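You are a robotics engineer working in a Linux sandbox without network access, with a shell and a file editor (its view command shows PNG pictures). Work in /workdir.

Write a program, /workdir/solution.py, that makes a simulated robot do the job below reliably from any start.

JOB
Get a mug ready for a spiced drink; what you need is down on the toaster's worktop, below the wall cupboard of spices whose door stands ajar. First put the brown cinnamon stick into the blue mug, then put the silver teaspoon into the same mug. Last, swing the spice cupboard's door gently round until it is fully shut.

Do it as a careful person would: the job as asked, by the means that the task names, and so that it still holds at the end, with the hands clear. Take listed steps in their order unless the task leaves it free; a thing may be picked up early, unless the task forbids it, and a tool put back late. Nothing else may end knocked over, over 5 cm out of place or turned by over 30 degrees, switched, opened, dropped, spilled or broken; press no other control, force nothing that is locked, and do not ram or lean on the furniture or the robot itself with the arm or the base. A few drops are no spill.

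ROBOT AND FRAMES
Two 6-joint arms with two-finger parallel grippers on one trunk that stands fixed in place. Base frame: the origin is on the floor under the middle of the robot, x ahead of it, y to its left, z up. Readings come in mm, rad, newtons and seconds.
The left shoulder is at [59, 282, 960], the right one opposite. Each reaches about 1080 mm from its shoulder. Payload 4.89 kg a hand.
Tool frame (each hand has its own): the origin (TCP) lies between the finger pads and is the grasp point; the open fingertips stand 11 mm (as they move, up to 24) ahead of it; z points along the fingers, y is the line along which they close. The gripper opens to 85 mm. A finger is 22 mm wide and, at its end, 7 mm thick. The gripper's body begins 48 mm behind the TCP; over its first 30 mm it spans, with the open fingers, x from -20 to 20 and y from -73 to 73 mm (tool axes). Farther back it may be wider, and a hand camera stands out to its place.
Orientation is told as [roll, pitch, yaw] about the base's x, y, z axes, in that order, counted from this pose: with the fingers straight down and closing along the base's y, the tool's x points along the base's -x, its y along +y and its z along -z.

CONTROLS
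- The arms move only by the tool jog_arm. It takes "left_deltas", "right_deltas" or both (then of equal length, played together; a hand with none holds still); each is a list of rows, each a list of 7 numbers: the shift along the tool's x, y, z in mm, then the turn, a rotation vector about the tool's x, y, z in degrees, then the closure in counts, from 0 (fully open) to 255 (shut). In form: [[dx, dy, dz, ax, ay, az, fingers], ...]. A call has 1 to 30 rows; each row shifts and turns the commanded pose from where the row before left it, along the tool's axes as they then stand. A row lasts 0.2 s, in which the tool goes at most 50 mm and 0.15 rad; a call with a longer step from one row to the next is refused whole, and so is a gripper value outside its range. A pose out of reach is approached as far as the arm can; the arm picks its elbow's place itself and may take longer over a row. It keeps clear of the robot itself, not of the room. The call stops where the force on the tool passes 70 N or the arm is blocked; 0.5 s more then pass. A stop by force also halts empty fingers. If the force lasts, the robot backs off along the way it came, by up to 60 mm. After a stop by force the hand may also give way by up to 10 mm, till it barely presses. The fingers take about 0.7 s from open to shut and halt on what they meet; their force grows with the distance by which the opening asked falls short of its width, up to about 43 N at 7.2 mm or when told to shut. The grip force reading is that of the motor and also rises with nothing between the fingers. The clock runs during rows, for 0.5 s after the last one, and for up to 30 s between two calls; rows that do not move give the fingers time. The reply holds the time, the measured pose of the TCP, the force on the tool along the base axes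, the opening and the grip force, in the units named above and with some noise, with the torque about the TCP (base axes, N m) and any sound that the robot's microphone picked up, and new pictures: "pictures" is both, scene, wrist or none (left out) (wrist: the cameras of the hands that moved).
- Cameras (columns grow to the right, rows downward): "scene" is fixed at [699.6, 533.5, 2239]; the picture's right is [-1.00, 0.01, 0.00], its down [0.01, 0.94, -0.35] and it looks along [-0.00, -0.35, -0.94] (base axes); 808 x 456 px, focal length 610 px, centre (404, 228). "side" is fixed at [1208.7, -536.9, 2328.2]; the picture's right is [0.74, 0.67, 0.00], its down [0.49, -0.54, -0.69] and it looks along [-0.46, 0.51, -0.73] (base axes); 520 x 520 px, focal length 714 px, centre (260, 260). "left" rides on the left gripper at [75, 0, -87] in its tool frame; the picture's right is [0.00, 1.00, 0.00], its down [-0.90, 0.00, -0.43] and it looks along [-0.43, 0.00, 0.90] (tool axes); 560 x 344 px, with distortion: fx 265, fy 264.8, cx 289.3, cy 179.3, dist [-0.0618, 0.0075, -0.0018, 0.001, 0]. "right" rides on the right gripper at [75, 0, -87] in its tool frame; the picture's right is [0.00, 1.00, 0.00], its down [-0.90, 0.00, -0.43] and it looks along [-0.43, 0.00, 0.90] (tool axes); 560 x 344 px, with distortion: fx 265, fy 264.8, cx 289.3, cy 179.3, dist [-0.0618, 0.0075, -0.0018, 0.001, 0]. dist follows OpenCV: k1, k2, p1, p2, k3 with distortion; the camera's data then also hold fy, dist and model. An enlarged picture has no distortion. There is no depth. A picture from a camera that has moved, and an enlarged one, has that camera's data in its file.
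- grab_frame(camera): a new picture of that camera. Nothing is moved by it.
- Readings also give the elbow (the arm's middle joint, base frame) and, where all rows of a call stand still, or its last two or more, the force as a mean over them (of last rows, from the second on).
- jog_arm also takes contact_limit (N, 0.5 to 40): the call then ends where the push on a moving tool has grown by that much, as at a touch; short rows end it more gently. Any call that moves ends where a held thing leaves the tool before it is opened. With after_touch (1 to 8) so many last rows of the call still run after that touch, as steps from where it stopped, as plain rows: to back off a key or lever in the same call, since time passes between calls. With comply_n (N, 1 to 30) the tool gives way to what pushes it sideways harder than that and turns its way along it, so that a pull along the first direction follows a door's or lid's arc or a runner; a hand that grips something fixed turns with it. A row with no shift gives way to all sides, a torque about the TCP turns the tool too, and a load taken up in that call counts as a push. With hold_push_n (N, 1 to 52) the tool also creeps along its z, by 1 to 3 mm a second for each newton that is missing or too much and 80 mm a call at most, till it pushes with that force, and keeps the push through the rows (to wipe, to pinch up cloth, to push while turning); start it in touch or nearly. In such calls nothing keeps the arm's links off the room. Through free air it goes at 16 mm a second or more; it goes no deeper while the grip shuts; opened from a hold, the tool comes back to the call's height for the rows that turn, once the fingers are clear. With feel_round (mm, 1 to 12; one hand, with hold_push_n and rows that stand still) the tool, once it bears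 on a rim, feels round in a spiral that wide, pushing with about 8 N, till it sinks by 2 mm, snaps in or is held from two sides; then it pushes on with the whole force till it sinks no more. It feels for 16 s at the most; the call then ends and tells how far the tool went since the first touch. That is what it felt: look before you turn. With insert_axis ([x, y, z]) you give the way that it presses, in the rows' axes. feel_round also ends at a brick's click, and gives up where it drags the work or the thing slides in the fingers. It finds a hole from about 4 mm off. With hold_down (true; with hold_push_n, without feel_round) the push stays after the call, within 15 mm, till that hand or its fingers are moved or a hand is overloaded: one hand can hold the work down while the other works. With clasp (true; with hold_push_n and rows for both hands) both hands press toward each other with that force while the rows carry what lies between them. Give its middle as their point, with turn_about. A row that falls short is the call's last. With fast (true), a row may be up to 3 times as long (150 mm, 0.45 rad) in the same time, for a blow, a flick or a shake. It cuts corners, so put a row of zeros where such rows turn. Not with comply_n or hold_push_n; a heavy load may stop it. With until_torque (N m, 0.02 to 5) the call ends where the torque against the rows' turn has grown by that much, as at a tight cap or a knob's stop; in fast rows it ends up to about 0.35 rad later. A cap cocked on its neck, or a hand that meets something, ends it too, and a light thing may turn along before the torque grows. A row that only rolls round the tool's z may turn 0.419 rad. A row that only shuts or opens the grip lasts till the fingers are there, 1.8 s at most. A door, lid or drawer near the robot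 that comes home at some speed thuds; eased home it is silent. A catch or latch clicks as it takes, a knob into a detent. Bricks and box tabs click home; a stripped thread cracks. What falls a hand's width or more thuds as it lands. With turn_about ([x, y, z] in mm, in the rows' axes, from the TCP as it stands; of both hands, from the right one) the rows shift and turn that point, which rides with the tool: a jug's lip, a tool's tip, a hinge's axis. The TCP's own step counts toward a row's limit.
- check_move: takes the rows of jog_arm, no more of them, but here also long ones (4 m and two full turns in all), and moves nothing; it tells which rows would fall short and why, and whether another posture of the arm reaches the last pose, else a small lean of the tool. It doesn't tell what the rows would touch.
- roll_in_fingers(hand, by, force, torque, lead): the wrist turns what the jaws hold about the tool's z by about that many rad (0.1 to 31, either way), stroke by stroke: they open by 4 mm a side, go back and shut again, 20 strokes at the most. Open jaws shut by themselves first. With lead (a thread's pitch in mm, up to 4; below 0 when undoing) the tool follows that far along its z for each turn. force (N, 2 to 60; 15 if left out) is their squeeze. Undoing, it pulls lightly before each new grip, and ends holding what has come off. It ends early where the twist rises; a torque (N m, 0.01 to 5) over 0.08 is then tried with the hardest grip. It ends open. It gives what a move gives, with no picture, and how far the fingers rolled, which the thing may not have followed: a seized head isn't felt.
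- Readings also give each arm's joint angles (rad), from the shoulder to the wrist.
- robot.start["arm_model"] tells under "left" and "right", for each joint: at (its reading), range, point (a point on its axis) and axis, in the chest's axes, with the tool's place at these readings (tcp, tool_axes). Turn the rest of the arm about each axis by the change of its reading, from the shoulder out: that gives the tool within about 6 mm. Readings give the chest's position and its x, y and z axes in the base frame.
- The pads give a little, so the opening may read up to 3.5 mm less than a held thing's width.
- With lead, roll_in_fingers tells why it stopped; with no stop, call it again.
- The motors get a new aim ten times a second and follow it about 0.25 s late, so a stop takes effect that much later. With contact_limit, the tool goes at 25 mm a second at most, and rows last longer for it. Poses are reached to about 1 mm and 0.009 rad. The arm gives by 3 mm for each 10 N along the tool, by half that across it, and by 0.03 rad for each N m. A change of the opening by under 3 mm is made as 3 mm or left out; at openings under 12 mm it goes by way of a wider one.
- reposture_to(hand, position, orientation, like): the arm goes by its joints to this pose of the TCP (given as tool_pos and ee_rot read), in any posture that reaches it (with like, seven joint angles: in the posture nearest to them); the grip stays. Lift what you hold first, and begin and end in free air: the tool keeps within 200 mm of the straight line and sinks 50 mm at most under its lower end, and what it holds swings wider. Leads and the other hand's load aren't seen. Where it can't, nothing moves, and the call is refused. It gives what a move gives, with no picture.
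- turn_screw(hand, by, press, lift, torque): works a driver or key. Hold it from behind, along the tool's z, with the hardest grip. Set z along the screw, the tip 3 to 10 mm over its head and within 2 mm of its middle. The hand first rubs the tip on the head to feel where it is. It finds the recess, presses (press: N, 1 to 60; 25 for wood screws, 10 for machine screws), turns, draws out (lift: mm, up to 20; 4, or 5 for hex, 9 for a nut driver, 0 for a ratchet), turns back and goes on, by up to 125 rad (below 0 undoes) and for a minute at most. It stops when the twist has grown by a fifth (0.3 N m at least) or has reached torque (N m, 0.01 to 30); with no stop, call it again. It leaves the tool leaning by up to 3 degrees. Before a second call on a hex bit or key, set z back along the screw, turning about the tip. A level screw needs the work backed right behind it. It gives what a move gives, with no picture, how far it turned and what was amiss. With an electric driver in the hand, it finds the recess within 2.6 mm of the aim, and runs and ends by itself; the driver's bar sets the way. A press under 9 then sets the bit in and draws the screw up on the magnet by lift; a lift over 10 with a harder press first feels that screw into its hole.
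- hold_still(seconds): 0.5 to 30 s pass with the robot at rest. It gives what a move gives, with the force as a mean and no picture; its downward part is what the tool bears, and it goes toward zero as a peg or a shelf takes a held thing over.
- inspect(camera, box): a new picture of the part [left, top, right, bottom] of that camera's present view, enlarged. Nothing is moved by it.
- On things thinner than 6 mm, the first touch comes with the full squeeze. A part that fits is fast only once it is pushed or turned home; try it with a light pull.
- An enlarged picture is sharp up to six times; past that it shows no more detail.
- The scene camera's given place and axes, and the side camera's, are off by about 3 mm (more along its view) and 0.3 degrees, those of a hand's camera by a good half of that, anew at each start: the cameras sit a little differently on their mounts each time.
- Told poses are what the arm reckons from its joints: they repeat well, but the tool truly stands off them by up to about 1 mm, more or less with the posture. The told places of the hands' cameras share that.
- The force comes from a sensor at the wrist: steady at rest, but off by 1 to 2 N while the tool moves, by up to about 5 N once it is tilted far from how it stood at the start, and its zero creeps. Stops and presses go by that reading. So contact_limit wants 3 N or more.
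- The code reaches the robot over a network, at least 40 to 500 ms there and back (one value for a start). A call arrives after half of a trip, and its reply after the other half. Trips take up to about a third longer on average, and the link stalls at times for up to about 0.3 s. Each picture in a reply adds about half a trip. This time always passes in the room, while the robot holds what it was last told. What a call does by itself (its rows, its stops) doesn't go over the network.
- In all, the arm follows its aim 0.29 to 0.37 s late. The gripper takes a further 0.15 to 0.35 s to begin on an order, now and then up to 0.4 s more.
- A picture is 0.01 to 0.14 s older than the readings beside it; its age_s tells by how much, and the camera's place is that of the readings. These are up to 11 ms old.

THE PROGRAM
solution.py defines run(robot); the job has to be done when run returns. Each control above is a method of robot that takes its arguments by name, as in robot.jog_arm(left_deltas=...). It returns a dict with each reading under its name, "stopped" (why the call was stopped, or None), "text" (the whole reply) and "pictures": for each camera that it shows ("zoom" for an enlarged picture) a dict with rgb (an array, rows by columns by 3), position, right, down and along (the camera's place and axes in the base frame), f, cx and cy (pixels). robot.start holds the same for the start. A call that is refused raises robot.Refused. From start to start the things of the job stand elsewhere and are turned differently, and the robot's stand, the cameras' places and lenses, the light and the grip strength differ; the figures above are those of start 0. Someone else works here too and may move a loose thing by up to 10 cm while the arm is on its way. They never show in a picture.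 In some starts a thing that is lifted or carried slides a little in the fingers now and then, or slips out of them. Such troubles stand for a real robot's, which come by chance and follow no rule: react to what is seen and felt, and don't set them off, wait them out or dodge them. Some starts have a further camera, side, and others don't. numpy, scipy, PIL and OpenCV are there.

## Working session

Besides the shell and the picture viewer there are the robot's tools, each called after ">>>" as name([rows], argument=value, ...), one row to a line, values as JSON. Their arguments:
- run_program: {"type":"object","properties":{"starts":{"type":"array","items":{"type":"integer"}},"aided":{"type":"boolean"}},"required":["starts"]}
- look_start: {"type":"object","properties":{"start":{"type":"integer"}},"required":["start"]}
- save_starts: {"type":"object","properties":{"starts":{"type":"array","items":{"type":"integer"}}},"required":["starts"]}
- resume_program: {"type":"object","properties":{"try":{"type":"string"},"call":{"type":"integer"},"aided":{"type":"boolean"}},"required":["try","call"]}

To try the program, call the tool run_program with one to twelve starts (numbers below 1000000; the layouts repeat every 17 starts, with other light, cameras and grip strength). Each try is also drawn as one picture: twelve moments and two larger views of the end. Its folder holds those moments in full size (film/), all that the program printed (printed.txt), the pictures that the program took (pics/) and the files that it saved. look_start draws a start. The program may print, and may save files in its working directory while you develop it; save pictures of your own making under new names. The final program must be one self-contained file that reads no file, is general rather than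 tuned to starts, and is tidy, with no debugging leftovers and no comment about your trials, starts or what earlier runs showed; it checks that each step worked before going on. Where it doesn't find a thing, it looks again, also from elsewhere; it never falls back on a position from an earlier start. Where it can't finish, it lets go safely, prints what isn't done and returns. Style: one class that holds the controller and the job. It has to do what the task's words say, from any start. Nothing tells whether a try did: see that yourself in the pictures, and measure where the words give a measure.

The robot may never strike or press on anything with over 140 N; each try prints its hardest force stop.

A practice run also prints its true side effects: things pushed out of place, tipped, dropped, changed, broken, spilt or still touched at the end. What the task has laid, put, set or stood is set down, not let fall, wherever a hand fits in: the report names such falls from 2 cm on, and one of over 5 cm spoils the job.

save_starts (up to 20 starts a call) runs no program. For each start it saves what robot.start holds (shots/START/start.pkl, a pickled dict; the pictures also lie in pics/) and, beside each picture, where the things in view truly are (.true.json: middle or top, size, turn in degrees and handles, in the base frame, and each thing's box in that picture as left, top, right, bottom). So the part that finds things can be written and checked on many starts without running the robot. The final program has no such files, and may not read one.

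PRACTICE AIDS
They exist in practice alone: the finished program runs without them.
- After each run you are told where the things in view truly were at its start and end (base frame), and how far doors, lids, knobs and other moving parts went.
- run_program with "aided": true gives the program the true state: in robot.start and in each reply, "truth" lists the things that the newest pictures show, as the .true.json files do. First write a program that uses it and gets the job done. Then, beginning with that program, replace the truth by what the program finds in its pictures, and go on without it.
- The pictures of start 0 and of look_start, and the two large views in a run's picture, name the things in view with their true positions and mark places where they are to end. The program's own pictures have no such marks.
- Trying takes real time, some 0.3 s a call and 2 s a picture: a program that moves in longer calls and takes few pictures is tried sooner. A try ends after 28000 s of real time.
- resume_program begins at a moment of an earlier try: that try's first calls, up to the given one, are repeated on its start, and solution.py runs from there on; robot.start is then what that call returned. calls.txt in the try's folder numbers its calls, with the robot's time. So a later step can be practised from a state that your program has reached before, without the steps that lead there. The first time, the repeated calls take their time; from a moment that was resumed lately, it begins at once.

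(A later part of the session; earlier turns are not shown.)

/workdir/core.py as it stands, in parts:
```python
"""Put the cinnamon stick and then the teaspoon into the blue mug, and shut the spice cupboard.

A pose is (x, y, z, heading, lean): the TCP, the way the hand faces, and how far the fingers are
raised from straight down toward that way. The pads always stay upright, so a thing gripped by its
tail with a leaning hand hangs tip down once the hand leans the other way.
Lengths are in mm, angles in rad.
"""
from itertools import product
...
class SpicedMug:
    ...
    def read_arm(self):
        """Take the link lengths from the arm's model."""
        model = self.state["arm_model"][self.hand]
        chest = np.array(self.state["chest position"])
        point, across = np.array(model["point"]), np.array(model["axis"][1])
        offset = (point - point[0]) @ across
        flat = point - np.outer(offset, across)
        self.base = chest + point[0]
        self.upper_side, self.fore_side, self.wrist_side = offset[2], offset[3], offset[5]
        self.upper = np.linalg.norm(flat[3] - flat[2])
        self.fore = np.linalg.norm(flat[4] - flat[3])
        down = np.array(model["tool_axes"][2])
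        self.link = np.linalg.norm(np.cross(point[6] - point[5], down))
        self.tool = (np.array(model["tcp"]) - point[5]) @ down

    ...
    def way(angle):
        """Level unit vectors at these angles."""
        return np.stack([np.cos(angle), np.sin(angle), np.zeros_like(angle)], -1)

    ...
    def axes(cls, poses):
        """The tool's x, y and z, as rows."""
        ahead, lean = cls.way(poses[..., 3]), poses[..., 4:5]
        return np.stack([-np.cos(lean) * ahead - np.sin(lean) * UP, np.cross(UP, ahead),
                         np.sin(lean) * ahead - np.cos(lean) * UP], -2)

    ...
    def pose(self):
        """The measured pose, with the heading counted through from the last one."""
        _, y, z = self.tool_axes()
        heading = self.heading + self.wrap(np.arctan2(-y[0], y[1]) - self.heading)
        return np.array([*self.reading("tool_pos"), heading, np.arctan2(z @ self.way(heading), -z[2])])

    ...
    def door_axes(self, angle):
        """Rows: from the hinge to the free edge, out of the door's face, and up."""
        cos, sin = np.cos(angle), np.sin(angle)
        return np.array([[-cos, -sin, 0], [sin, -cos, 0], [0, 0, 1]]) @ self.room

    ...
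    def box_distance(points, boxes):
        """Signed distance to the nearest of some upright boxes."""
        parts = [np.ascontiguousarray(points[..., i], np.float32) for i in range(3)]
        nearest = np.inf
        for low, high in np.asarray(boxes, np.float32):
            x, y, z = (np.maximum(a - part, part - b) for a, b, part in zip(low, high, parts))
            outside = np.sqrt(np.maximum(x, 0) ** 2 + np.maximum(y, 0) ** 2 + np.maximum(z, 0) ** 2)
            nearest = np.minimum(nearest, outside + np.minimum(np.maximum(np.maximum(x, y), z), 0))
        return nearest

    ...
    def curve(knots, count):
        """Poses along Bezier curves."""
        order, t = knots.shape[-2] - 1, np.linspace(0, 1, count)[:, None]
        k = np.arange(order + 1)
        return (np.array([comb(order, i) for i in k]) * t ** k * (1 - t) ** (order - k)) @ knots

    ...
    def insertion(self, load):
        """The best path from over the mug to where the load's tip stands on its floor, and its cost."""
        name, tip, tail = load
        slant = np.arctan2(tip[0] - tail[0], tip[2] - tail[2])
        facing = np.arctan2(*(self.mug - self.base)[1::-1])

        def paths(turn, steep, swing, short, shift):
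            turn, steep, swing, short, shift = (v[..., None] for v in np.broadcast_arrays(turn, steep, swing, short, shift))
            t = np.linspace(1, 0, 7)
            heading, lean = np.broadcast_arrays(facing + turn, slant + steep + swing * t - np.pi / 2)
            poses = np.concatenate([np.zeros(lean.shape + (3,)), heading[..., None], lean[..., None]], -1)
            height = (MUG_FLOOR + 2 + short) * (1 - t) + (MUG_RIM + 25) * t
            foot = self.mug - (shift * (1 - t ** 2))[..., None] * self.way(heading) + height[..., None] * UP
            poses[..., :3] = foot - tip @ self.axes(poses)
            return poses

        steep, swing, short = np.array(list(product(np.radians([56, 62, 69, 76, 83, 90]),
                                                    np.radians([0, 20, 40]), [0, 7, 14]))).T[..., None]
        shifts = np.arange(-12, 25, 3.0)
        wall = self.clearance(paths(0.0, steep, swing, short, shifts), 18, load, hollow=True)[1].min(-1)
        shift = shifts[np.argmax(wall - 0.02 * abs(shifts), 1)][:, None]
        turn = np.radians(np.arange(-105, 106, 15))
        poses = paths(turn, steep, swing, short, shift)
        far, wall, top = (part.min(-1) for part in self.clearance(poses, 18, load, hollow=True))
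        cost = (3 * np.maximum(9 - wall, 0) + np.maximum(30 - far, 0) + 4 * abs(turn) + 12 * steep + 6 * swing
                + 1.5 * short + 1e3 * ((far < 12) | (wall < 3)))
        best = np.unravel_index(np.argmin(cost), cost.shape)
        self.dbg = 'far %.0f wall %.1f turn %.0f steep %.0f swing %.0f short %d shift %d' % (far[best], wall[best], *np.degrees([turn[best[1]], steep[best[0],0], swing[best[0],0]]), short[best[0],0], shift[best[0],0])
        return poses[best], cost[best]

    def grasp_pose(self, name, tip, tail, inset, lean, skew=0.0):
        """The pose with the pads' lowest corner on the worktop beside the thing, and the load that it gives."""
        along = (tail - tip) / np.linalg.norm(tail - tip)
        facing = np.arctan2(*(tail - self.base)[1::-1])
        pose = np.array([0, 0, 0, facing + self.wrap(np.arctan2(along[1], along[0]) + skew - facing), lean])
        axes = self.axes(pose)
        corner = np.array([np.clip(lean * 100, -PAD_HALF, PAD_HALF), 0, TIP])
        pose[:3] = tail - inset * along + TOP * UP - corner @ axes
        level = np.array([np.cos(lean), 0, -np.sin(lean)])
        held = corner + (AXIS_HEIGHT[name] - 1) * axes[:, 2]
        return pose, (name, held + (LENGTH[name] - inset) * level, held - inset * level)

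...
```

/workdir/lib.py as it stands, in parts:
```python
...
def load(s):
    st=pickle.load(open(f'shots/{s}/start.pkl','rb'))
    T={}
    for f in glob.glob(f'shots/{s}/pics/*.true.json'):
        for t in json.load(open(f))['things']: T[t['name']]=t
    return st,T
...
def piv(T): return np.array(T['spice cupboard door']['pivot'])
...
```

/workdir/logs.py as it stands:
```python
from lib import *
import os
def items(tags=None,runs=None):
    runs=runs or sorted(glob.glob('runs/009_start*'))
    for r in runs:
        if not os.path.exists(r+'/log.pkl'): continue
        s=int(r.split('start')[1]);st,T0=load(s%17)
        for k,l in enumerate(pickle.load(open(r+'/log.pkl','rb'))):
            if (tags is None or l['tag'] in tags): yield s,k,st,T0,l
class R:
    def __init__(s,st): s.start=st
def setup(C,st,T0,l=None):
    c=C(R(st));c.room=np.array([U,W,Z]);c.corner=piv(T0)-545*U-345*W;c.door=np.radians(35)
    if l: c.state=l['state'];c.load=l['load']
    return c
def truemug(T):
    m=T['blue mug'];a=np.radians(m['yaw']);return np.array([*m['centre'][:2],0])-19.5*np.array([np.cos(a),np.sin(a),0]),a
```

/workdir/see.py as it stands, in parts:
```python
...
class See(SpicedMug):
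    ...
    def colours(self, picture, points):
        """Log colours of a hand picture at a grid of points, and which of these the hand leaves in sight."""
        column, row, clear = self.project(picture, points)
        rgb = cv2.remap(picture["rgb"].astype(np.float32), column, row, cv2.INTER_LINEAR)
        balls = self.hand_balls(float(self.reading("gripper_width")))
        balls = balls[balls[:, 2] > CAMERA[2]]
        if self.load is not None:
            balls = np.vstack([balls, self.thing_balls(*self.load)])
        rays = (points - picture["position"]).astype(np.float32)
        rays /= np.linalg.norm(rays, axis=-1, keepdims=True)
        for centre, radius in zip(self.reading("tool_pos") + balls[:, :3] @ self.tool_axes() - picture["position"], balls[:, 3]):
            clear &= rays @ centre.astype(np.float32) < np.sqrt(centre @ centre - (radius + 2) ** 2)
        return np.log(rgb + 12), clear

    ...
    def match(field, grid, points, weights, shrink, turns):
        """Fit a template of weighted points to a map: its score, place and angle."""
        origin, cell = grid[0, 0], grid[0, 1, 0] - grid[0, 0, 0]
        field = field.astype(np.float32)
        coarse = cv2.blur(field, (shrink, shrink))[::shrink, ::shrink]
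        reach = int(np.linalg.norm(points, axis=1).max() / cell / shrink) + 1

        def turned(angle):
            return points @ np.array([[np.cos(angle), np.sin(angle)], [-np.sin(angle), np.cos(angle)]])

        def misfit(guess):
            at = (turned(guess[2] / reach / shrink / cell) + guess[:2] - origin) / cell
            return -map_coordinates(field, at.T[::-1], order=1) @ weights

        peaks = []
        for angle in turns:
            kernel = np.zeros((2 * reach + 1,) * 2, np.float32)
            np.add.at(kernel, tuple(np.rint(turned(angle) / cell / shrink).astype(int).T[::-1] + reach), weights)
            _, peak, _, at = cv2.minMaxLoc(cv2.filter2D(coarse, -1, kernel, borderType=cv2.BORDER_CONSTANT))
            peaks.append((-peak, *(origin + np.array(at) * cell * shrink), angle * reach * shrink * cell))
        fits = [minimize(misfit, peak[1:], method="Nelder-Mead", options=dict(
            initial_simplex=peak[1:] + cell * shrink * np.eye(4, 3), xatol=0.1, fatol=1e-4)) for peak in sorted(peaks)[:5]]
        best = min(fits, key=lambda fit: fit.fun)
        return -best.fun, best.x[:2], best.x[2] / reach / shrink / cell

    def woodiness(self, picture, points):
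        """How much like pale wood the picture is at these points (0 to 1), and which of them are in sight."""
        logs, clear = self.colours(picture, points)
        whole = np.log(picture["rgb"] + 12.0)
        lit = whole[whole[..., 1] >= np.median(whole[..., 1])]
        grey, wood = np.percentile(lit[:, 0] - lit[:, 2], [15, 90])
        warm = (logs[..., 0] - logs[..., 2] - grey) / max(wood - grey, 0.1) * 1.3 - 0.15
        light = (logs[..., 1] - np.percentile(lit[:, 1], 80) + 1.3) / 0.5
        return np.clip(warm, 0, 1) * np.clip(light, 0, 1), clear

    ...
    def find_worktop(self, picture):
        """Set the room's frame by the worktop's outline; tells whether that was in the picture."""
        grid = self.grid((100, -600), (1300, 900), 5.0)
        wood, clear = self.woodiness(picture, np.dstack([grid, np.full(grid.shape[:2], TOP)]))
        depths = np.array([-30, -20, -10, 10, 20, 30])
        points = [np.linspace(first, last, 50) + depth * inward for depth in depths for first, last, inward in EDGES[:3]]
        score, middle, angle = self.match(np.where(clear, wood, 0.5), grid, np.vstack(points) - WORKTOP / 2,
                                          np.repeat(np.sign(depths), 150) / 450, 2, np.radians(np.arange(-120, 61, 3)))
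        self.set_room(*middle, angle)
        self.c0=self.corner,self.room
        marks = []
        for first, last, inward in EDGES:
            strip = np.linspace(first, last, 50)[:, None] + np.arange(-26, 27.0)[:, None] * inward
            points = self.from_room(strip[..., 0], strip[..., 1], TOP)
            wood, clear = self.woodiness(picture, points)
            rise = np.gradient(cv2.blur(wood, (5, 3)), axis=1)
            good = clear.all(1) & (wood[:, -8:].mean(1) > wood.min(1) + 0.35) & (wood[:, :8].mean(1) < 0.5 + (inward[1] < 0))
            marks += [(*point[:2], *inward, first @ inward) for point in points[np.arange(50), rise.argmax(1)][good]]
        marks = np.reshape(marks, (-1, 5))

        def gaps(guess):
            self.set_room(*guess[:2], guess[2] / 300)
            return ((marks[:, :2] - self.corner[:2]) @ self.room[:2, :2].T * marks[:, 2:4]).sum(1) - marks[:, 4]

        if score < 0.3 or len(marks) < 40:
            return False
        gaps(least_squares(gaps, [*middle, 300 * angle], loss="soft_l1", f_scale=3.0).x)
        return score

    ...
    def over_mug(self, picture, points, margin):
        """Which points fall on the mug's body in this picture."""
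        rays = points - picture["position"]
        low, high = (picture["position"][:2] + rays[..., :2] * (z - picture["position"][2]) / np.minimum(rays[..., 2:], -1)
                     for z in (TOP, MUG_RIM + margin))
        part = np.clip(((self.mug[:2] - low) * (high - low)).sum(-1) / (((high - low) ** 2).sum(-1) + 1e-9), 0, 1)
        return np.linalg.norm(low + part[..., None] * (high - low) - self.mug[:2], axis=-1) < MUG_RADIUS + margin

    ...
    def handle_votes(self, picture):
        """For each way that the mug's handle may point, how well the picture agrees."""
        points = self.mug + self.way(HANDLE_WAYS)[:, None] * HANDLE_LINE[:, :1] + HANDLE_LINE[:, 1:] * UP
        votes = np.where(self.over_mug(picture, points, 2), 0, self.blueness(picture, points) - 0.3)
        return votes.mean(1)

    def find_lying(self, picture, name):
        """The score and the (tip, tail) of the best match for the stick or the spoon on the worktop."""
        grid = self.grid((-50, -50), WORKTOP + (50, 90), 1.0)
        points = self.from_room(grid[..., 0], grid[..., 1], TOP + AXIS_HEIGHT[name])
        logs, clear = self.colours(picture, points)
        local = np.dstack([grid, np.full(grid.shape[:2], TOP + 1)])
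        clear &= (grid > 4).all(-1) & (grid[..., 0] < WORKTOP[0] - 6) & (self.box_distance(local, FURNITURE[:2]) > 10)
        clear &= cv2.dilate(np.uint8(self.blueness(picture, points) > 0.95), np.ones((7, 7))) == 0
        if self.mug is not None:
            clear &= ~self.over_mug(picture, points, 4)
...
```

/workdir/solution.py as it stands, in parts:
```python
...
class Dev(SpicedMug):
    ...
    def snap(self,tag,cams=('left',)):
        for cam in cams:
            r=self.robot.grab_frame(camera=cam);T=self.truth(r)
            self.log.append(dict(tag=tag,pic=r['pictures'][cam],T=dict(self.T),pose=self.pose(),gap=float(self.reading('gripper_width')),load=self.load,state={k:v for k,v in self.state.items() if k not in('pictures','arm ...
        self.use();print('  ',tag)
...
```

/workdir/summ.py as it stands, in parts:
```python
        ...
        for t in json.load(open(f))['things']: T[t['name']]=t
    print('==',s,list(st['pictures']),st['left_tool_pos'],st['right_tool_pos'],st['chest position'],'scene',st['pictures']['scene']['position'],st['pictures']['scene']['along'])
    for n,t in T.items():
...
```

View /workdir/v/a.png

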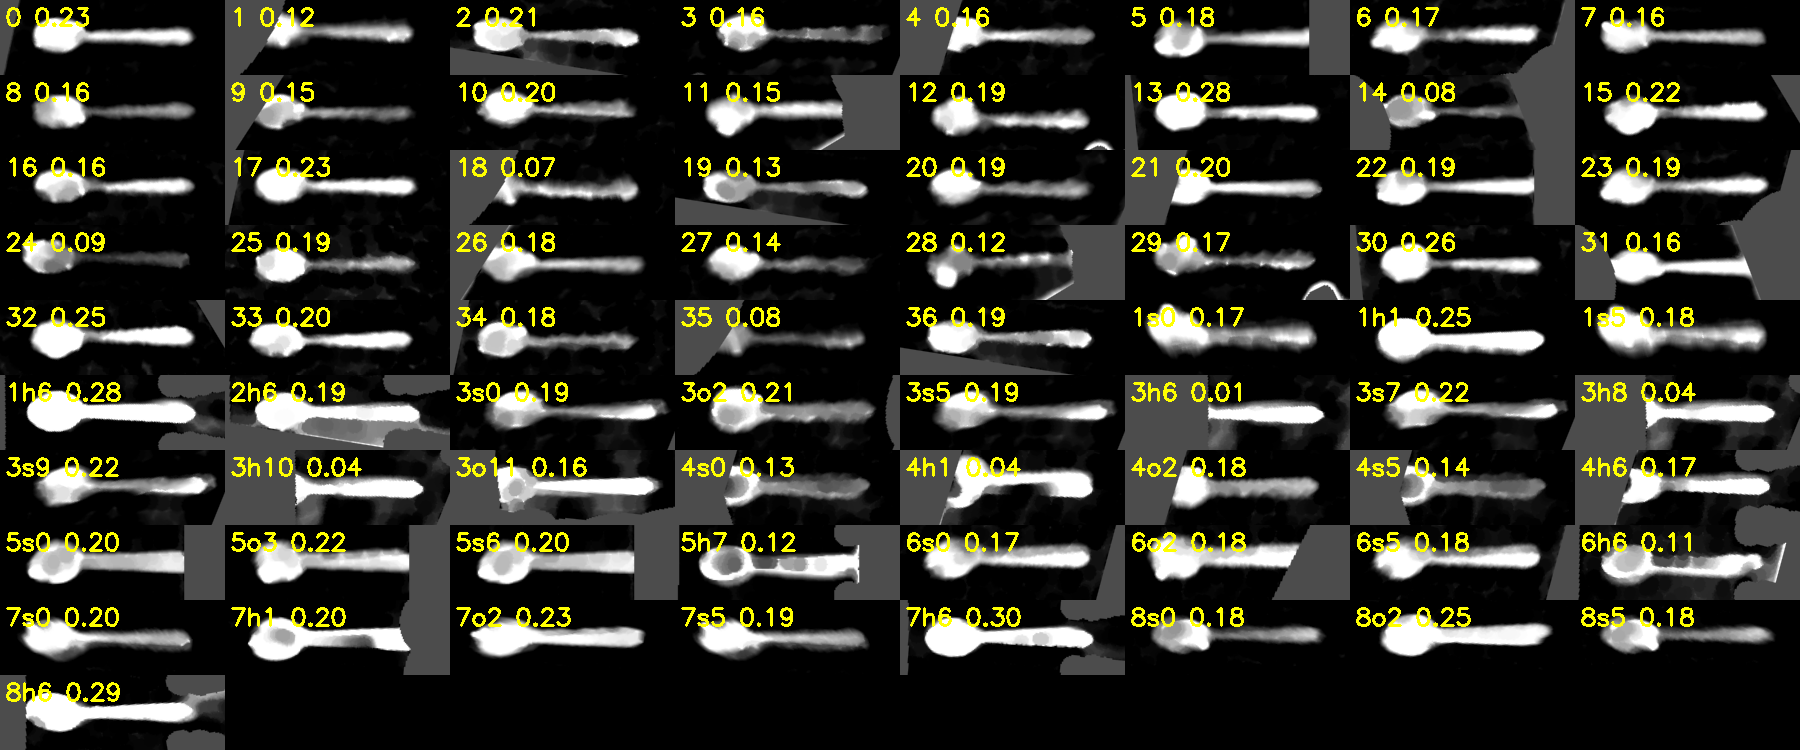

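```bash
cd /workdir && cat exp2.py | head -60; grep -n -i "heard\|click" runs/00[5-8]*/printed.txt | cut -c1-220 | head; python3 - <<'E'
from logs import *
for s in range(17):
    st,T=load(s);o=piv(T)-545*U-345*W;f=lambda p:np.round([(np.array(p)-o)@U,(np.array(p)-o)@W]).astype(int)
    m,a=truemug(T);out=[s,'mug',f(m),int(np.degrees(a)+45)]
    for n,L in (('cinnamon stick',75),('teaspoon',135)):
        t=T[n];a=np.radians(t['yaw']);d=np.array([np.cos(a),np.sin(a),0])*L/2;out+=[n[:5],f(t['centre']-d),f(t['centre']+d)]
    print(*out)
E
```

```text
def run(robot):
    r=robot.start
    for c in (222,165,225,165,228,165,231,165):
        r=robot.jog_arm(left_deltas=[[0,0,0,0,0,0,c]])
        if c>200:
            r2=robot.hold_still(seconds=1)
            print(c,r['left_gripper_width'],r['left_gripper_force'],r2['left_gripper_width'],r2['left_gripper_force'],r.get('heard'))
runs/005_start0/printed.txt:59:t113.4 8 [ 818.9  400.6 1370. ] [48.2 70. ] F [ 0.3  4.3 -1.4] w 0.0 34.6 None {'heard': 'click', 'stops so far': 2}
0 mug [ 50 113] 39 cinna [141 221] [ 67 212] teasp [232  18] [260 150]
1 mug [145 153] 75 cinna [366  38] [376 112] teasp [440 144] [327 218]
2 mug [172 220] 20 cinna [273   1] [302  70] teasp [202  16] [69 37]
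3 mug [ 50 230] 49 cinna [254 182] [189 220] teasp [288 183] [338 309]
4 mug [43 95] -28 cinna [403  24] [391  98] teasp [237 -12] [276 117]
5 mug [ 60 119] 181 cinna [472  16] [439  83] teasp [263 129] [263  -6]
6 mug [ 67 214] 72 cinna [159 157] [233 144] teasp [359 141] [324  11]
7 mug [129 202] 221 cinna [291 220] [359 253] teasp [440 115] [306 127]
8 mug [ 84 242] -131 cinna [187  -7] [195  68] teasp [267  98] [400 121]
9 mug [233 202] 112 cinna [470 108] [496 178] teasp [187   1] [260 114]
10 mug [135 140] -84 cinna [232  19] [206  90] teasp [345 131] [386 259]
11 mug [ 37 234] 51 cinna [283 159] [218 122] teasp [420 171] [489  55]
12 mug [212 164] 3 cinna [119  25] [192  39] teasp [406 109] [347 230]
13 mug [102 246] 187 cinna [269 146] [339 118] teasp [196  20] [182 154]
14 mug [275  51] 201 cinna [193 266] [164 197] teasp [387  88] [513 137]
15 mug [148 253] 178 cinna [296 141] [371 135] teasp [187 135] [257  19]
16 mug [156 255] -11 cinna [379 145] [311 113] teasp [ 69 114] [189 175]
```

```bash
cd /workdir && cp core.py core_old.py && cat > main.py <<'E'
"""Put the cinnamon stick and then the teaspoon into the blue mug, and shut the spice cupboard.

A pose is (x, y, z, heading, lean): the TCP, the way the hand faces, and how far the fingers are
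raised from straight down toward that way. The pads always stay upright, so a thing gripped by its
tail with a leaning hand hangs tip down once the hand leans the other way.
Lengths are in mm, angles in rad.
"""
from itertools import product
from math import comb

import cv2
import numpy as np
from scipy.ndimage import map_coordinates
from scipy.optimize import least_squares, minimize
from scipy.spatial.transform import Rotation

UP = np.array([0.0, 0.0, 1.0])
RISE = np.array([0.0, 0.0, 1.0, 0.0, 0.0])
LAP = np.array([0.0, 0.0, 0.0, 2 * np.pi, 0.0])

# The kitchen, measured from the worktop's corner by the cooker: u along the front edge, w to the wall.
TOP = 910.0
WORKTOP = np.array([500.0, 345.0])
# Where the wood ends, as first point, last point and inward way: front, cooker, far end, toaster's foot.
EDGES = np.array([[[20, -6], [450, -6], [0, 1]], [[-9, 20], [-9, 330], [1, 0]],
                  [[498, 50], [498, 345], [-1, 0]], [[220, 343], [320, 343], [0, -1]]], float)
FURNITURE = np.array([
    [[132, 345, TOP], [460, 530, 1100]],     # toaster
    [[-8, 415, TOP], [100, 525, 1165]],      # jar
    [[20, 360, 1240], [550, 700, 2100]],     # spice cupboard
    [[-620, 310, 1440], [22, 700, 2100]],    # hood
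    [[-620, -60, 0], [-5, 700, 930]],        # cooker
    [[-620, 300, TOP], [-60, 700, 1090]],    # pans on its back burners
    [[-620, 640, 0], [1500, 800, 2400]],     # wall
])
HINGE = np.array([545.0, 345.0])
DOOR_WIDTH, DOOR_THICK, DOOR_FOOT, DOOR_HEAD = 517.0, 18.0, 1310.0, 2036.0
DOOR_PARTS = np.array([
    [[0, -DOOR_THICK, DOOR_FOOT], [DOOR_WIDTH, 0, DOOR_HEAD]],
    [[461, 0, 1340], [481, 36, 1595]],       # handle
])

MUG, STICK, SPOON = "blue mug", "cinnamon stick", "teaspoon"
MUG_RADIUS, MUG_WALL, MUG_FLOOR, MUG_RIM, MUG_HANDLE = 39.0, 4.0, TOP + 6, TOP + 92, 78.0
CIRCLE = np.radians(np.arange(0.0, 360.0, 4.0))
# The middle line of the mug's handle, as distance from the mug's axis and height.
HANDLE_LINE = np.array([[48, 79], [56, 79], [64, 78], [71, 71], [73, 62], [73, 52], [73, 42], [71, 33],
                        [64, 26], [56, 25], [48, 25]]) + [0.0, TOP]
LENGTH = {STICK: 75.0, SPOON: 135.0}
AXIS_HEIGHT = {STICK: 4.5, SPOON: 4.0}
# Half width at distances from the tip, the end that goes into the mug first.
OUTLINE = {
    STICK: ([0, 75], [5.2, 5.2]),
    SPOON: ([0, 4, 12, 22, 32, 40, 46, 70, 100, 122, 131, 135], [1, 7, 11.5, 13, 11, 6, 2.6, 2.6, 4.5, 6, 5, 1]),
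}
# Grips: distances from the tail, and leans of the hand in degrees, the best ones first.
GRIPS = {STICK: ([8], [-50, -42, -34, -25, -15]), SPOON: ([16, 26], [-20, -30, -10, 0])}
# The opening asked for a hold; the stick is brittle and gets a light squeeze.
SQUEEZE = {STICK: 7.0, SPOON: 0.0}

PAD_HALF, PAD_THICK, TIP = 11.0, 7.0, 24.5
SHUT, LOOSE, OPEN = 0.0, 20.0, 30.0
HOVER = 40.0
# The hand camera's place, and a line of sight that passes well clear of the fingers (tool frame).
CAMERA, SIGHT = np.array([75.0, 0.0, -87.0]), np.array([-0.3, 0.0, 0.954])


class SpicedMug:
    """The controller of the left arm and the job that it does."""

    def __init__(self, robot):
        self.robot = robot
        self.state = robot.start
        self.rng = np.random.default_rng(0)
        self.gap = float(self.reading("gripper_width"))
        self.heading = 0.0
        self.clicked = False
        self.load = self.picked_at = None
        self.corner = self.room = self.door = None
        self.waiting = [STICK, SPOON]
        self.places, self.seen_from = {}, {}
        self.handle_votes = np.zeros(len(CIRCLE))
        self.other_arm = np.array(self.state["right_tool_pos"]) + np.array([[[-450, -90, -30], [110, 90, 600]]])
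        self.read_arm()

    # ---------------------------------------------------------------- arm and hand

    def read_arm(self):
        """Take the link lengths from the arm's model."""
        model = self.state["arm_model"]["left"]
        point, across = np.array(model["point"]), np.array(model["axis"][1])
        offset = (point - point[0]) @ across
        flat = point - np.outer(offset, across)
        down = np.array(model["tool_axes"][2])
        self.base = self.state["chest position"] + point[0]
        self.upper_side, self.fore_side, self.wrist_side = offset[2], offset[3], offset[5]
        self.upper = np.linalg.norm(flat[3] - flat[2])
        self.fore = np.linalg.norm(flat[4] - flat[3])
        self.link = np.linalg.norm(np.cross(point[6] - point[5], down))
        self.tool = (np.array(model["tcp"]) - point[5]) @ down

    @staticmethod
    def way(angle):
        """Level unit vectors at these angles."""
        return np.stack([np.cos(angle), np.sin(angle), np.zeros_like(angle)], -1)

    @staticmethod
    def bearing(vector):
        return np.arctan2(vector[1], vector[0])

    @staticmethod
    def wrap(angle):
        return (angle + np.pi) % (2 * np.pi) - np.pi

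    @classmethod
    def axes(cls, poses):
        """The tool's x, y and z, as rows."""
        ahead, lean = cls.way(poses[..., 3]), poses[..., 4:5]
        return np.stack([-np.cos(lean) * ahead - np.sin(lean) * UP, np.cross(UP, ahead),
                         np.sin(lean) * ahead - np.cos(lean) * UP], -2)

    def reading(self, name):
        return np.array(self.state[f"left_{name}"], float)

    def tool_axes(self):
        return (Rotation.from_euler("xyz", self.reading("ee_rot")).as_matrix() * [-1, 1, -1]).T

    def pose(self):
        """The measured pose, with the heading counted through from the last one."""
        _, y, z = self.tool_axes()
        heading = self.heading + self.wrap(self.bearing(y) - np.pi / 2 - self.heading)
        return np.array([*self.reading("tool_pos"), heading, np.arctan2(z @ self.way(heading), -z[2])])

    def arm_balls(self, poses, axes):
        """Centres and radii of balls that cover the arm, and how much play its joints have left."""
        wrist = poses[:, :3] - self.tool * axes[:, 2]
        reach = wrist - self.base
        span = np.maximum(np.hypot(reach[:, 0], reach[:, 1]), abs(self.wrist_side) + 1)
        yaw = self.bearing(reach.T) - np.arcsin(self.wrist_side / span)
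        ahead, across = self.way(yaw), self.way(yaw + np.pi / 2)
        link = np.cross(axes[:, 2], across)
        bend = np.linalg.norm(link, axis=1)
        link /= np.maximum(bend, 1e-6)[:, None]
        knuckle = wrist - self.link * link
        out, high = ((knuckle - self.base) * ahead).sum(1), knuckle[:, 2] - self.base[2]
        far = np.hypot(out, high)
        lift = np.arctan2(high, out) + np.arccos(
            np.clip((self.upper ** 2 + far ** 2 - self.fore ** 2) / (2 * self.upper * far), -1, 1))
        elbow = self.base + self.upper * (np.cos(lift)[:, None] * ahead + np.sin(lift)[:, None] * UP)
        fore_end = knuckle + (self.fore_side - self.wrist_side) * across
        twist = np.arctan2(-(link * axes[:, 1]).sum(1), -(link * axes[:, 0]).sum(1))
        twist = poses[:, 3] - yaw + self.wrap(twist - poses[:, 3] + yaw)
        play = np.min([4 * (168 - np.degrees(abs(twist))), 2 * (np.degrees(np.arcsin(np.minimum(bend, 1))) - 20),
                       self.upper + self.fore - 5 - far, far - 250], 0)
        centres = [wrist + (knuckle - wrist) * t for t in (0.4, 0.8, 1.22)]
        centres += [knuckle + (fore_end - knuckle) * t for t in (0.35, 0.7, 1.1)]
        centres += [fore_end + (elbow + self.fore_side * across - fore_end) * t for t in np.linspace(0, 1, 9)]
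        centres += [elbow + self.upper_side * across]
        return np.stack(centres, 1), np.array([46] * 13 + [55, 65, 75]), play

    @classmethod
    def hand_balls(cls, gap, load):
        """Balls (x, y, z, radius) that cover the hand and its load, in the tool frame."""
        half = gap / 2
        back = 13 * (max(half - 5, 0) / 37.5) ** 2
        finger = [(side * x, half + y, z - back, r) for side in (-1, 1) for x, y, z, r in (
            (6, 3.5, 19, 6.5), (5.5, 5, 8, 7.5), (5, 6, -3, 8), (5, 9, -14, 10), (10, 7, -27, 11), (5, 24, -23, 10.5))]
        finger += [(0, 39 + 0.6 * half, -42, 15), (0, 54 + 0.2 * half, -63, 15), (0, 12 + half / 2, -52, 22),
                   (0, 22, -82, 25)]
        body = [(0, 0, z, 43) for z in (-118, -150, -185, -222, -262)]
        body += [(-40, 0, -100, 28), (80, 0, -98, 21), (52, 0, -112, 12)]
        balls = np.array(finger + [(x, -y, z, r) for x, y, z, r in finger] + body)
        return balls if load is None else np.vstack([balls, cls.load_balls(*load)])

    @staticmethod
    def load_balls(name, tip, tail):
        """Balls that cover the held stick or spoon."""
        at = np.linspace(5, LENGTH[name] - 5, int(LENGTH[name] / 9))
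        side = np.maximum(np.interp(at, *OUTLINE[name]) - 5.5, 0)
        line = tip + np.outer(at / LENGTH[name], tail - tip)
        wide = side > 1
        shift = np.outer(side[wide], [0, 1, 0])
        centres = np.vstack([line[~wide], line[wide] + shift, line[wide] - shift])
        return np.c_[centres, np.full(len(centres), 5.5)]

    def balls(self, poses, gap, load):
        """Centres and radii of the balls of hand, load and arm for a list of poses, and the joints' play."""
        axes, hand = self.axes(poses), self.hand_balls(gap, load)
        arm, arm_radii, play = self.arm_balls(poses, axes)
        return np.concatenate([poses[:, None, :3] + hand[:, :3] @ axes, arm], 1), np.r_[hand[:, 3], arm_radii], play

    # ---------------------------------------------------------------- the room

    def set_room(self, x, y, angle):
        """Place the kitchen by the middle of the worktop and the way of its front edge."""
        self.room = np.array([self.way(angle), self.way(angle + np.pi / 2), UP])
        self.corner = np.array([x, y, 0]) - np.append(WORKTOP / 2, 0) @ self.room

    def to_room(self, points):
        return (points - self.corner) @ self.room.T

    def from_room(self, u, w, z):
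        return self.corner + np.stack(np.broadcast_arrays(u, w, z), -1) @ self.room

    def door_axes(self, angle):
        """Rows: from the hinge to the free edge, out of the door's face, and up."""
        cos, sin = np.cos(angle), np.sin(angle)
        return np.array([[-cos, -sin, 0], [sin, -cos, 0], [0, 0, 1]]) @ self.room

    @staticmethod
    def box_distance(points, boxes):
        """Signed distance to the nearest of some upright boxes."""
        parts = [np.ascontiguousarray(points[..., i], np.float32) for i in range(3)]
        nearest = np.inf
        for low, high in np.asarray(boxes, np.float32):
            x, y, z = (np.maximum(a - part, part - b) for a, b, part in zip(low, high, parts))
            outside = np.sqrt(np.maximum(x, 0) ** 2 + np.maximum(y, 0) ** 2 + np.maximum(z, 0) ** 2)
            nearest = np.minimum(nearest, outside + np.minimum(np.maximum(np.maximum(x, y), z), 0))
        return nearest

    @staticmethod
    def segment_distance(points, first, last):
        """Distance to segments, and how far along them the nearest points lie (0 to 1)."""
        along = last - first
        part = np.clip(((points - first) * along).sum(-1) / ((along ** 2).sum(-1) + 1e-9), 0, 1)
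        return np.linalg.norm(first + part[..., None] * along - points, axis=-1), part

    def mug_distance(self, points, hollow):
        """Distance to the mug's wall alone, or to all of it; an unseen mug may stand anywhere."""
        over = points[..., 2] - MUG_RIM
        if MUG not in self.places:
            return over
        offset = points - self.places[MUG]
        radius = np.hypot(offset[..., 0], offset[..., 1])
        out = abs(radius - MUG_RADIUS + MUG_WALL / 2) - MUG_WALL / 2 if hollow else radius - MUG_RADIUS
        body = np.hypot(np.maximum(out, 0), np.maximum(over, 0)) + np.minimum(np.maximum(out, over), 0)
        if SPOON not in self.waiting:
            body = np.minimum(body, np.hypot(radius, over) - 80)
        if self.handle_votes.max() < 0.1:
            return np.minimum(body, np.hypot(np.maximum(abs(radius - 60) - 18, 0), np.maximum(over + 8, 0)))
        way = CIRCLE[self.handle_votes.argmax()]
        local = offset @ np.array([self.way(way), self.way(way + np.pi / 2), UP]).T
        return np.minimum(body, self.box_distance(local, [[[MUG_RADIUS, -10, TOP], [MUG_HANDLE, 10, MUG_RIM - 6]]]))

    def clearance(self, poses, gap, load=None, hollow=False, door=None):
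        """For each pose the room left to furniture and joint limits, to the mug, and to the worktop."""
        centres, radii, play = self.balls(poses.reshape(-1, 5), gap, load)
        at_door = (centres - self.from_room(*HINGE, 0.0)) @ self.door_axes(self.door if door is None else door).T
        height = centres[..., 2] - TOP
        fixed = np.min([self.box_distance(self.to_room(centres), FURNITURE), self.box_distance(at_door, DOOR_PARTS),
                        self.box_distance(centres, self.other_arm), np.where(radii > 12, height + 10, np.inf)], 0)
        rooms = np.minimum(fixed, play[:, None] + radii), self.mug_distance(centres, hollow), height
        return np.array([(room - radii).min(1).reshape(poses.shape[:-1]) for room in rooms])

    def room_to_grip(self, poses, name):
        """For each pose on the worktop the room that the open hand has there and on its way down."""
        stack = poses[:, None] + np.outer([0, HOVER / 2, HOVER], RISE)
        far, mug, _ = self.clearance(stack, OPEN).min(-1)
        room = np.minimum(far, mug + 4)
        centres, radii, _ = self.balls(poses, OPEN, None)
        for other in set(self.places) - {MUG, name}:
            distance, part = self.segment_distance(centres, *self.places[other] + (TOP + AXIS_HEIGHT[other]) * UP)
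            room = np.minimum(room, (distance - np.interp(part * LENGTH[other], *OUTLINE[other]) - radii).min(1) + 8)
        return room

    # ---------------------------------------------------------------- planning

    @staticmethod
    def curve(knots, count):
        """Poses along Bezier curves."""
        order, t = knots.shape[-2] - 1, np.linspace(0, 1, count)[:, None]
        k = np.arange(order + 1)
        return (np.array([comb(order, i) for i in k]) * t ** k * (1 - t) ** (order - k)) @ knots

    def plan(self, start, goal):
        """A smooth free path, or None; what is carried stays low and well over the worktop."""
        def room_left(poses):
            return self.clearance(poses, self.gap, self.load).min(0)

        def wanted(poses, margin):
            tails = [end + 0.25 * np.linalg.norm((poses - pose) * [1, 1, 1, 150, 150], axis=-1)
                     for end, pose in zip(ends, (start, goal))]
            return np.minimum(np.minimum(*tails), margin)

        def cost(knots):
            poses = self.curve(knots, 36)
            steps = np.linalg.norm(np.diff(poses, axis=1) * [1, 1, 1, 150, 200], axis=-1)
            lack = np.maximum(wanted(poses, 28) - room_left(poses), 0)
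            toll = 1 + 0.15 * lack + 0.03 * lack ** 2
            if self.load is not None:
                middle = self.to_room(poses[..., :3] + (self.load[1] + self.load[2]) / 2 @ self.axes(poses))
                outside = np.maximum(abs(middle[..., :2] - WORKTOP / 2) - WORKTOP / 2 + 90, 0).sum(-1)
                toll += outside / 25 + (middle[..., 2] - TOP) / 60
            return ((steps + 3) * (toll[:, 1:] + toll[:, :-1])).sum(1)

        ends = room_left(np.array([start, goal]))
        if ends[1] < 4:
            return None
        straight = np.linspace(start, goal, 6)
        size = min(1.0, np.linalg.norm((goal - start) * [1, 1, 1, 150, 150]) / 300 + 0.03)
        for boldness in (size, 1.0, 1.5, 2.0, 2.0):
            best, mean = straight, straight
            spread = boldness * np.outer([0, 1, 1, 1, 1, 0], [110, 110, 110, 0.6, 0.5])
            for _ in range(14):
                noise = self.rng.normal(size=(70, 6, 5)) + self.rng.normal(size=(70, 1, 5))
                knots = np.concatenate([[best], mean + 0.7 * noise * spread])
                elite = knots[np.argsort(cost(knots))[:8]]
                best, mean, spread = elite[0], elite.mean(0), 0.45 * spread + 0.6 * elite.std(0)
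            path = self.curve(best, 200)
            if (room_left(path) > wanted(path, 20) - 4).all():
                return path
        return None

    def insertion(self, load):
        """The best path from over the mug to where the load's tip stands on its floor, and its cost."""
        _, tip, tail = load
        mug = self.places[MUG]
        slant = np.arctan2(tip[0] - tail[0], tip[2] - tail[2])
        facing = self.bearing(mug - self.base)

        def paths(*choices):
            turn, steep, swing, short, shift = (choice[..., None] for choice in np.broadcast_arrays(*choices))
            t = np.linspace(1, 0, 7)
            heading, lean = np.broadcast_arrays(facing + turn, slant + steep + swing * t - np.pi / 2)
            poses = np.concatenate([np.zeros(lean.shape + (3,)), heading[..., None], lean[..., None]], -1)
            height = (MUG_FLOOR + 2 + short) * (1 - t) + (MUG_RIM + 25) * t
            foot = mug - (shift * (1 - t ** 2))[..., None] * self.way(heading) + height[..., None] * UP
            poses[..., :3] = foot - tip @ self.axes(poses)
            return poses

        steep, swing, short = np.array(list(product(np.radians([56, 62, 69, 76, 83, 90]),
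                                                    np.radians([0, 20, 40]), [0, 7, 14]))).T[..., None]
        shifts = np.arange(-12, 25, 3.0)
        wall = self.clearance(paths(0.0, steep, swing, short, shifts), LOOSE - 2, load, hollow=True)[1].min(-1)
        shift = shifts[np.argmax(wall - 0.02 * abs(shifts), 1)][:, None]
        turn = np.radians(np.arange(-105, 106, 15))
        poses = paths(turn, steep, swing, short, shift)
        far, wall, _ = self.clearance(poses, LOOSE - 2, load, hollow=True).min(-1)
        cost = (3 * np.maximum(9 - wall, 0) + np.maximum(32 - far, 0) + 4 * abs(turn) + 12 * steep + 6 * swing
                + 1.5 * short + 1e3 * ((far < 14) | (wall < 3)))
        best = np.unravel_index(np.argmin(cost), cost.shape)
        return poses[best], cost[best]

    def grip(self, name, ends, inset, lean, skew=0.0, backward=False):
        """The pose with the pads' lowest corner on the worktop beside the thing, and the load that it gives."""
        tip, tail = ends
        along = (tail - tip) / LENGTH[name]
        facing = self.bearing(tail - self.base)
        pose = np.array([0, 0, 0, facing + self.wrap(self.bearing(along) + skew + np.pi * backward - facing), lean])
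        axes = self.axes(pose)
        corner = np.array([np.clip(100 * lean, -PAD_HALF, PAD_HALF), 0, TIP])
        pose[:3] = tail - inset * along + TOP * UP - corner @ axes
        level = np.array([np.cos(lean), 0, -np.sin(lean)]) * (-1 if backward else 1)
        held = corner + (AXIS_HEIGHT[name] - 1) * axes[:, 2]
        return pose, (name, held + (LENGTH[name] - inset) * level, held - inset * level)

    def rank_grips(self, name, choices):
        """Of choices (cost, inset, lean, skew, backward) those that have room, as (cost, pose, load), best first."""
        ends = self.places[name]
        options = [(choice[0], *self.grip(name, side, *choice[1:])) for choice in choices
                   for side in ([ends, ends[::-1]] if name == STICK else [ends])]
        options = [(cost + 5 * abs(pose[3] + lap * LAP[3] - self.bearing(pose - np.append(self.base, [0, 0]))),
                    pose + lap * LAP, load) for cost, pose, load in options for lap in (-1, 0, 1)]
        rooms = self.room_to_grip(np.array([pose for _, pose, _ in options]), name) if options else []
        return sorted(((cost + 1.5 * max(27 - room, 0), pose, load) for (cost, pose, load), room in zip(options, rooms)
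                       if room > 10), key=lambda option: option[0])

    def tail_grips(self, name):
        """Grips by the tail with which the thing can be stood in the mug."""
        insets, leans = GRIPS[name]
        choices = []
        for inset, lean in product(insets, np.radians(leans)):
            at_mug = self.insertion(self.grip(name, self.places[name], inset, lean)[1])[1]
            cost = at_mug + inset - insets[0] + 25 * abs(lean - np.radians(leans[0]))
            choices += [(cost + 100 * abs(skew), inset, lean, skew, False)
                        for skew in np.radians([0, -7, 7, -14, 14]) if at_mug < 1e3]
        return self.rank_grips(name, choices)

    def middle_grips(self, name):
        """Any grips that will do to move the thing to a better place."""
        insets = (12, 25, 37) if name == STICK else (16, 35, 55, 75)
        return self.rank_grips(name, [
            (abs(inset - insets[2]) / 4 + 25 * abs(lean) + 100 * abs(skew), inset, lean, skew, backward)
            for inset, lean, skew, backward in product(insets, np.radians([0, -15, -30, -45, 15, 30]),
                                                       np.radians([0, -14, 14, -26, 26]), (False, True))])

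    def better_place(self, pose, load):
        """Where to lay down what is gripped at this pose, so that it can be taken by its tail; or None."""
        name, tip, tail = load
        insets, leans = GRIPS[name]
        options = []
        for u, w, turn in product(range(120, 401, 70), range(90, 231, 70), np.radians(range(-180, 181, 30))):
            down = pose + [0, 0, 0, turn, 0]
            down[:2] = (self.from_room(u, w, 0.0) - (tip + tail) / 2 @ self.axes(down))[:2]
            ends = (down[:3] + np.array([tip, tail]) @ self.axes(down)) * [1, 1, 0]
            apart = [self.segment_distance(point, *ends)[0] for other in set(self.places) - {name}
                     for point in np.atleast_2d(self.places[other])]
            if min(apart, default=np.inf) > MUG_HANDLE + 15:
                options.append([down, self.grip(name, ends, insets[0], np.radians(leans[0]))[0]])
        if not options:
            return None
        options = np.array(options)
        room = self.room_to_grip(options.reshape(-1, 5), name).reshape(-1, 2).min(1)
        cost = 20 * np.maximum(30 - room, 0) + np.linalg.norm((options[:, 0] - pose) * [1, 1, 1, 80, 0], axis=1)
        return options[cost.argmin(), 0] if room[cost.argmin()] > 12 else None

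    def viewpoint(self, spot, distance, turns, leans):
        """A free pose from which the hand camera sees the spot; the first turn and lean (degrees) are the best."""
        turn, lean, away = np.array(list(product(np.radians(turns), np.radians(leans), (1, 0.85, 1.15, 1.3)))).T
        poses = np.c_[np.zeros((len(turn), 3)), self.bearing(spot - self.base) + turn, lean]
        poses[:, :3] = spot - np.einsum("ni,nij->nj", CAMERA + distance * np.outer(away, SIGHT), self.axes(poses))
        room = self.clearance(poses, self.gap, self.load).min(0)
        cost = 3 * np.maximum(35 - room, 0) + 20 * (abs(turn - turn[0]) + 2 * abs(lean - lean[0]) + abs(away - 1))
        return poses[np.argmin(cost)]

    def at_door(self, angle, off, reach, turn, share, lean):
        """The pose with the shut fingertips this far off the door's face, when the door is open by that angle."""
        along, out, _ = self.door_axes(angle)
        pose = np.array([0, 0, 0, self.bearing(self.room[1]) + turn + share * max(angle, 0), lean])
        x, y, z = self.axes(pose)
        off += PAD_HALF * abs(x @ out) + PAD_THICK * abs(y @ out)
        pose[:3] = self.from_room(*HINGE, DOOR_FOOT + 60) + reach * along + off * out - TIP * z
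        return pose

    def door_hold(self):
        """The way to hold the hand (reach, turn, share of the door's swing, lean) that leaves it the most room."""
        holds = list(product((400, 350), np.radians([0, 15, -15]), (0.2, 0.5, 0.8), np.radians([70, 85, 55])))
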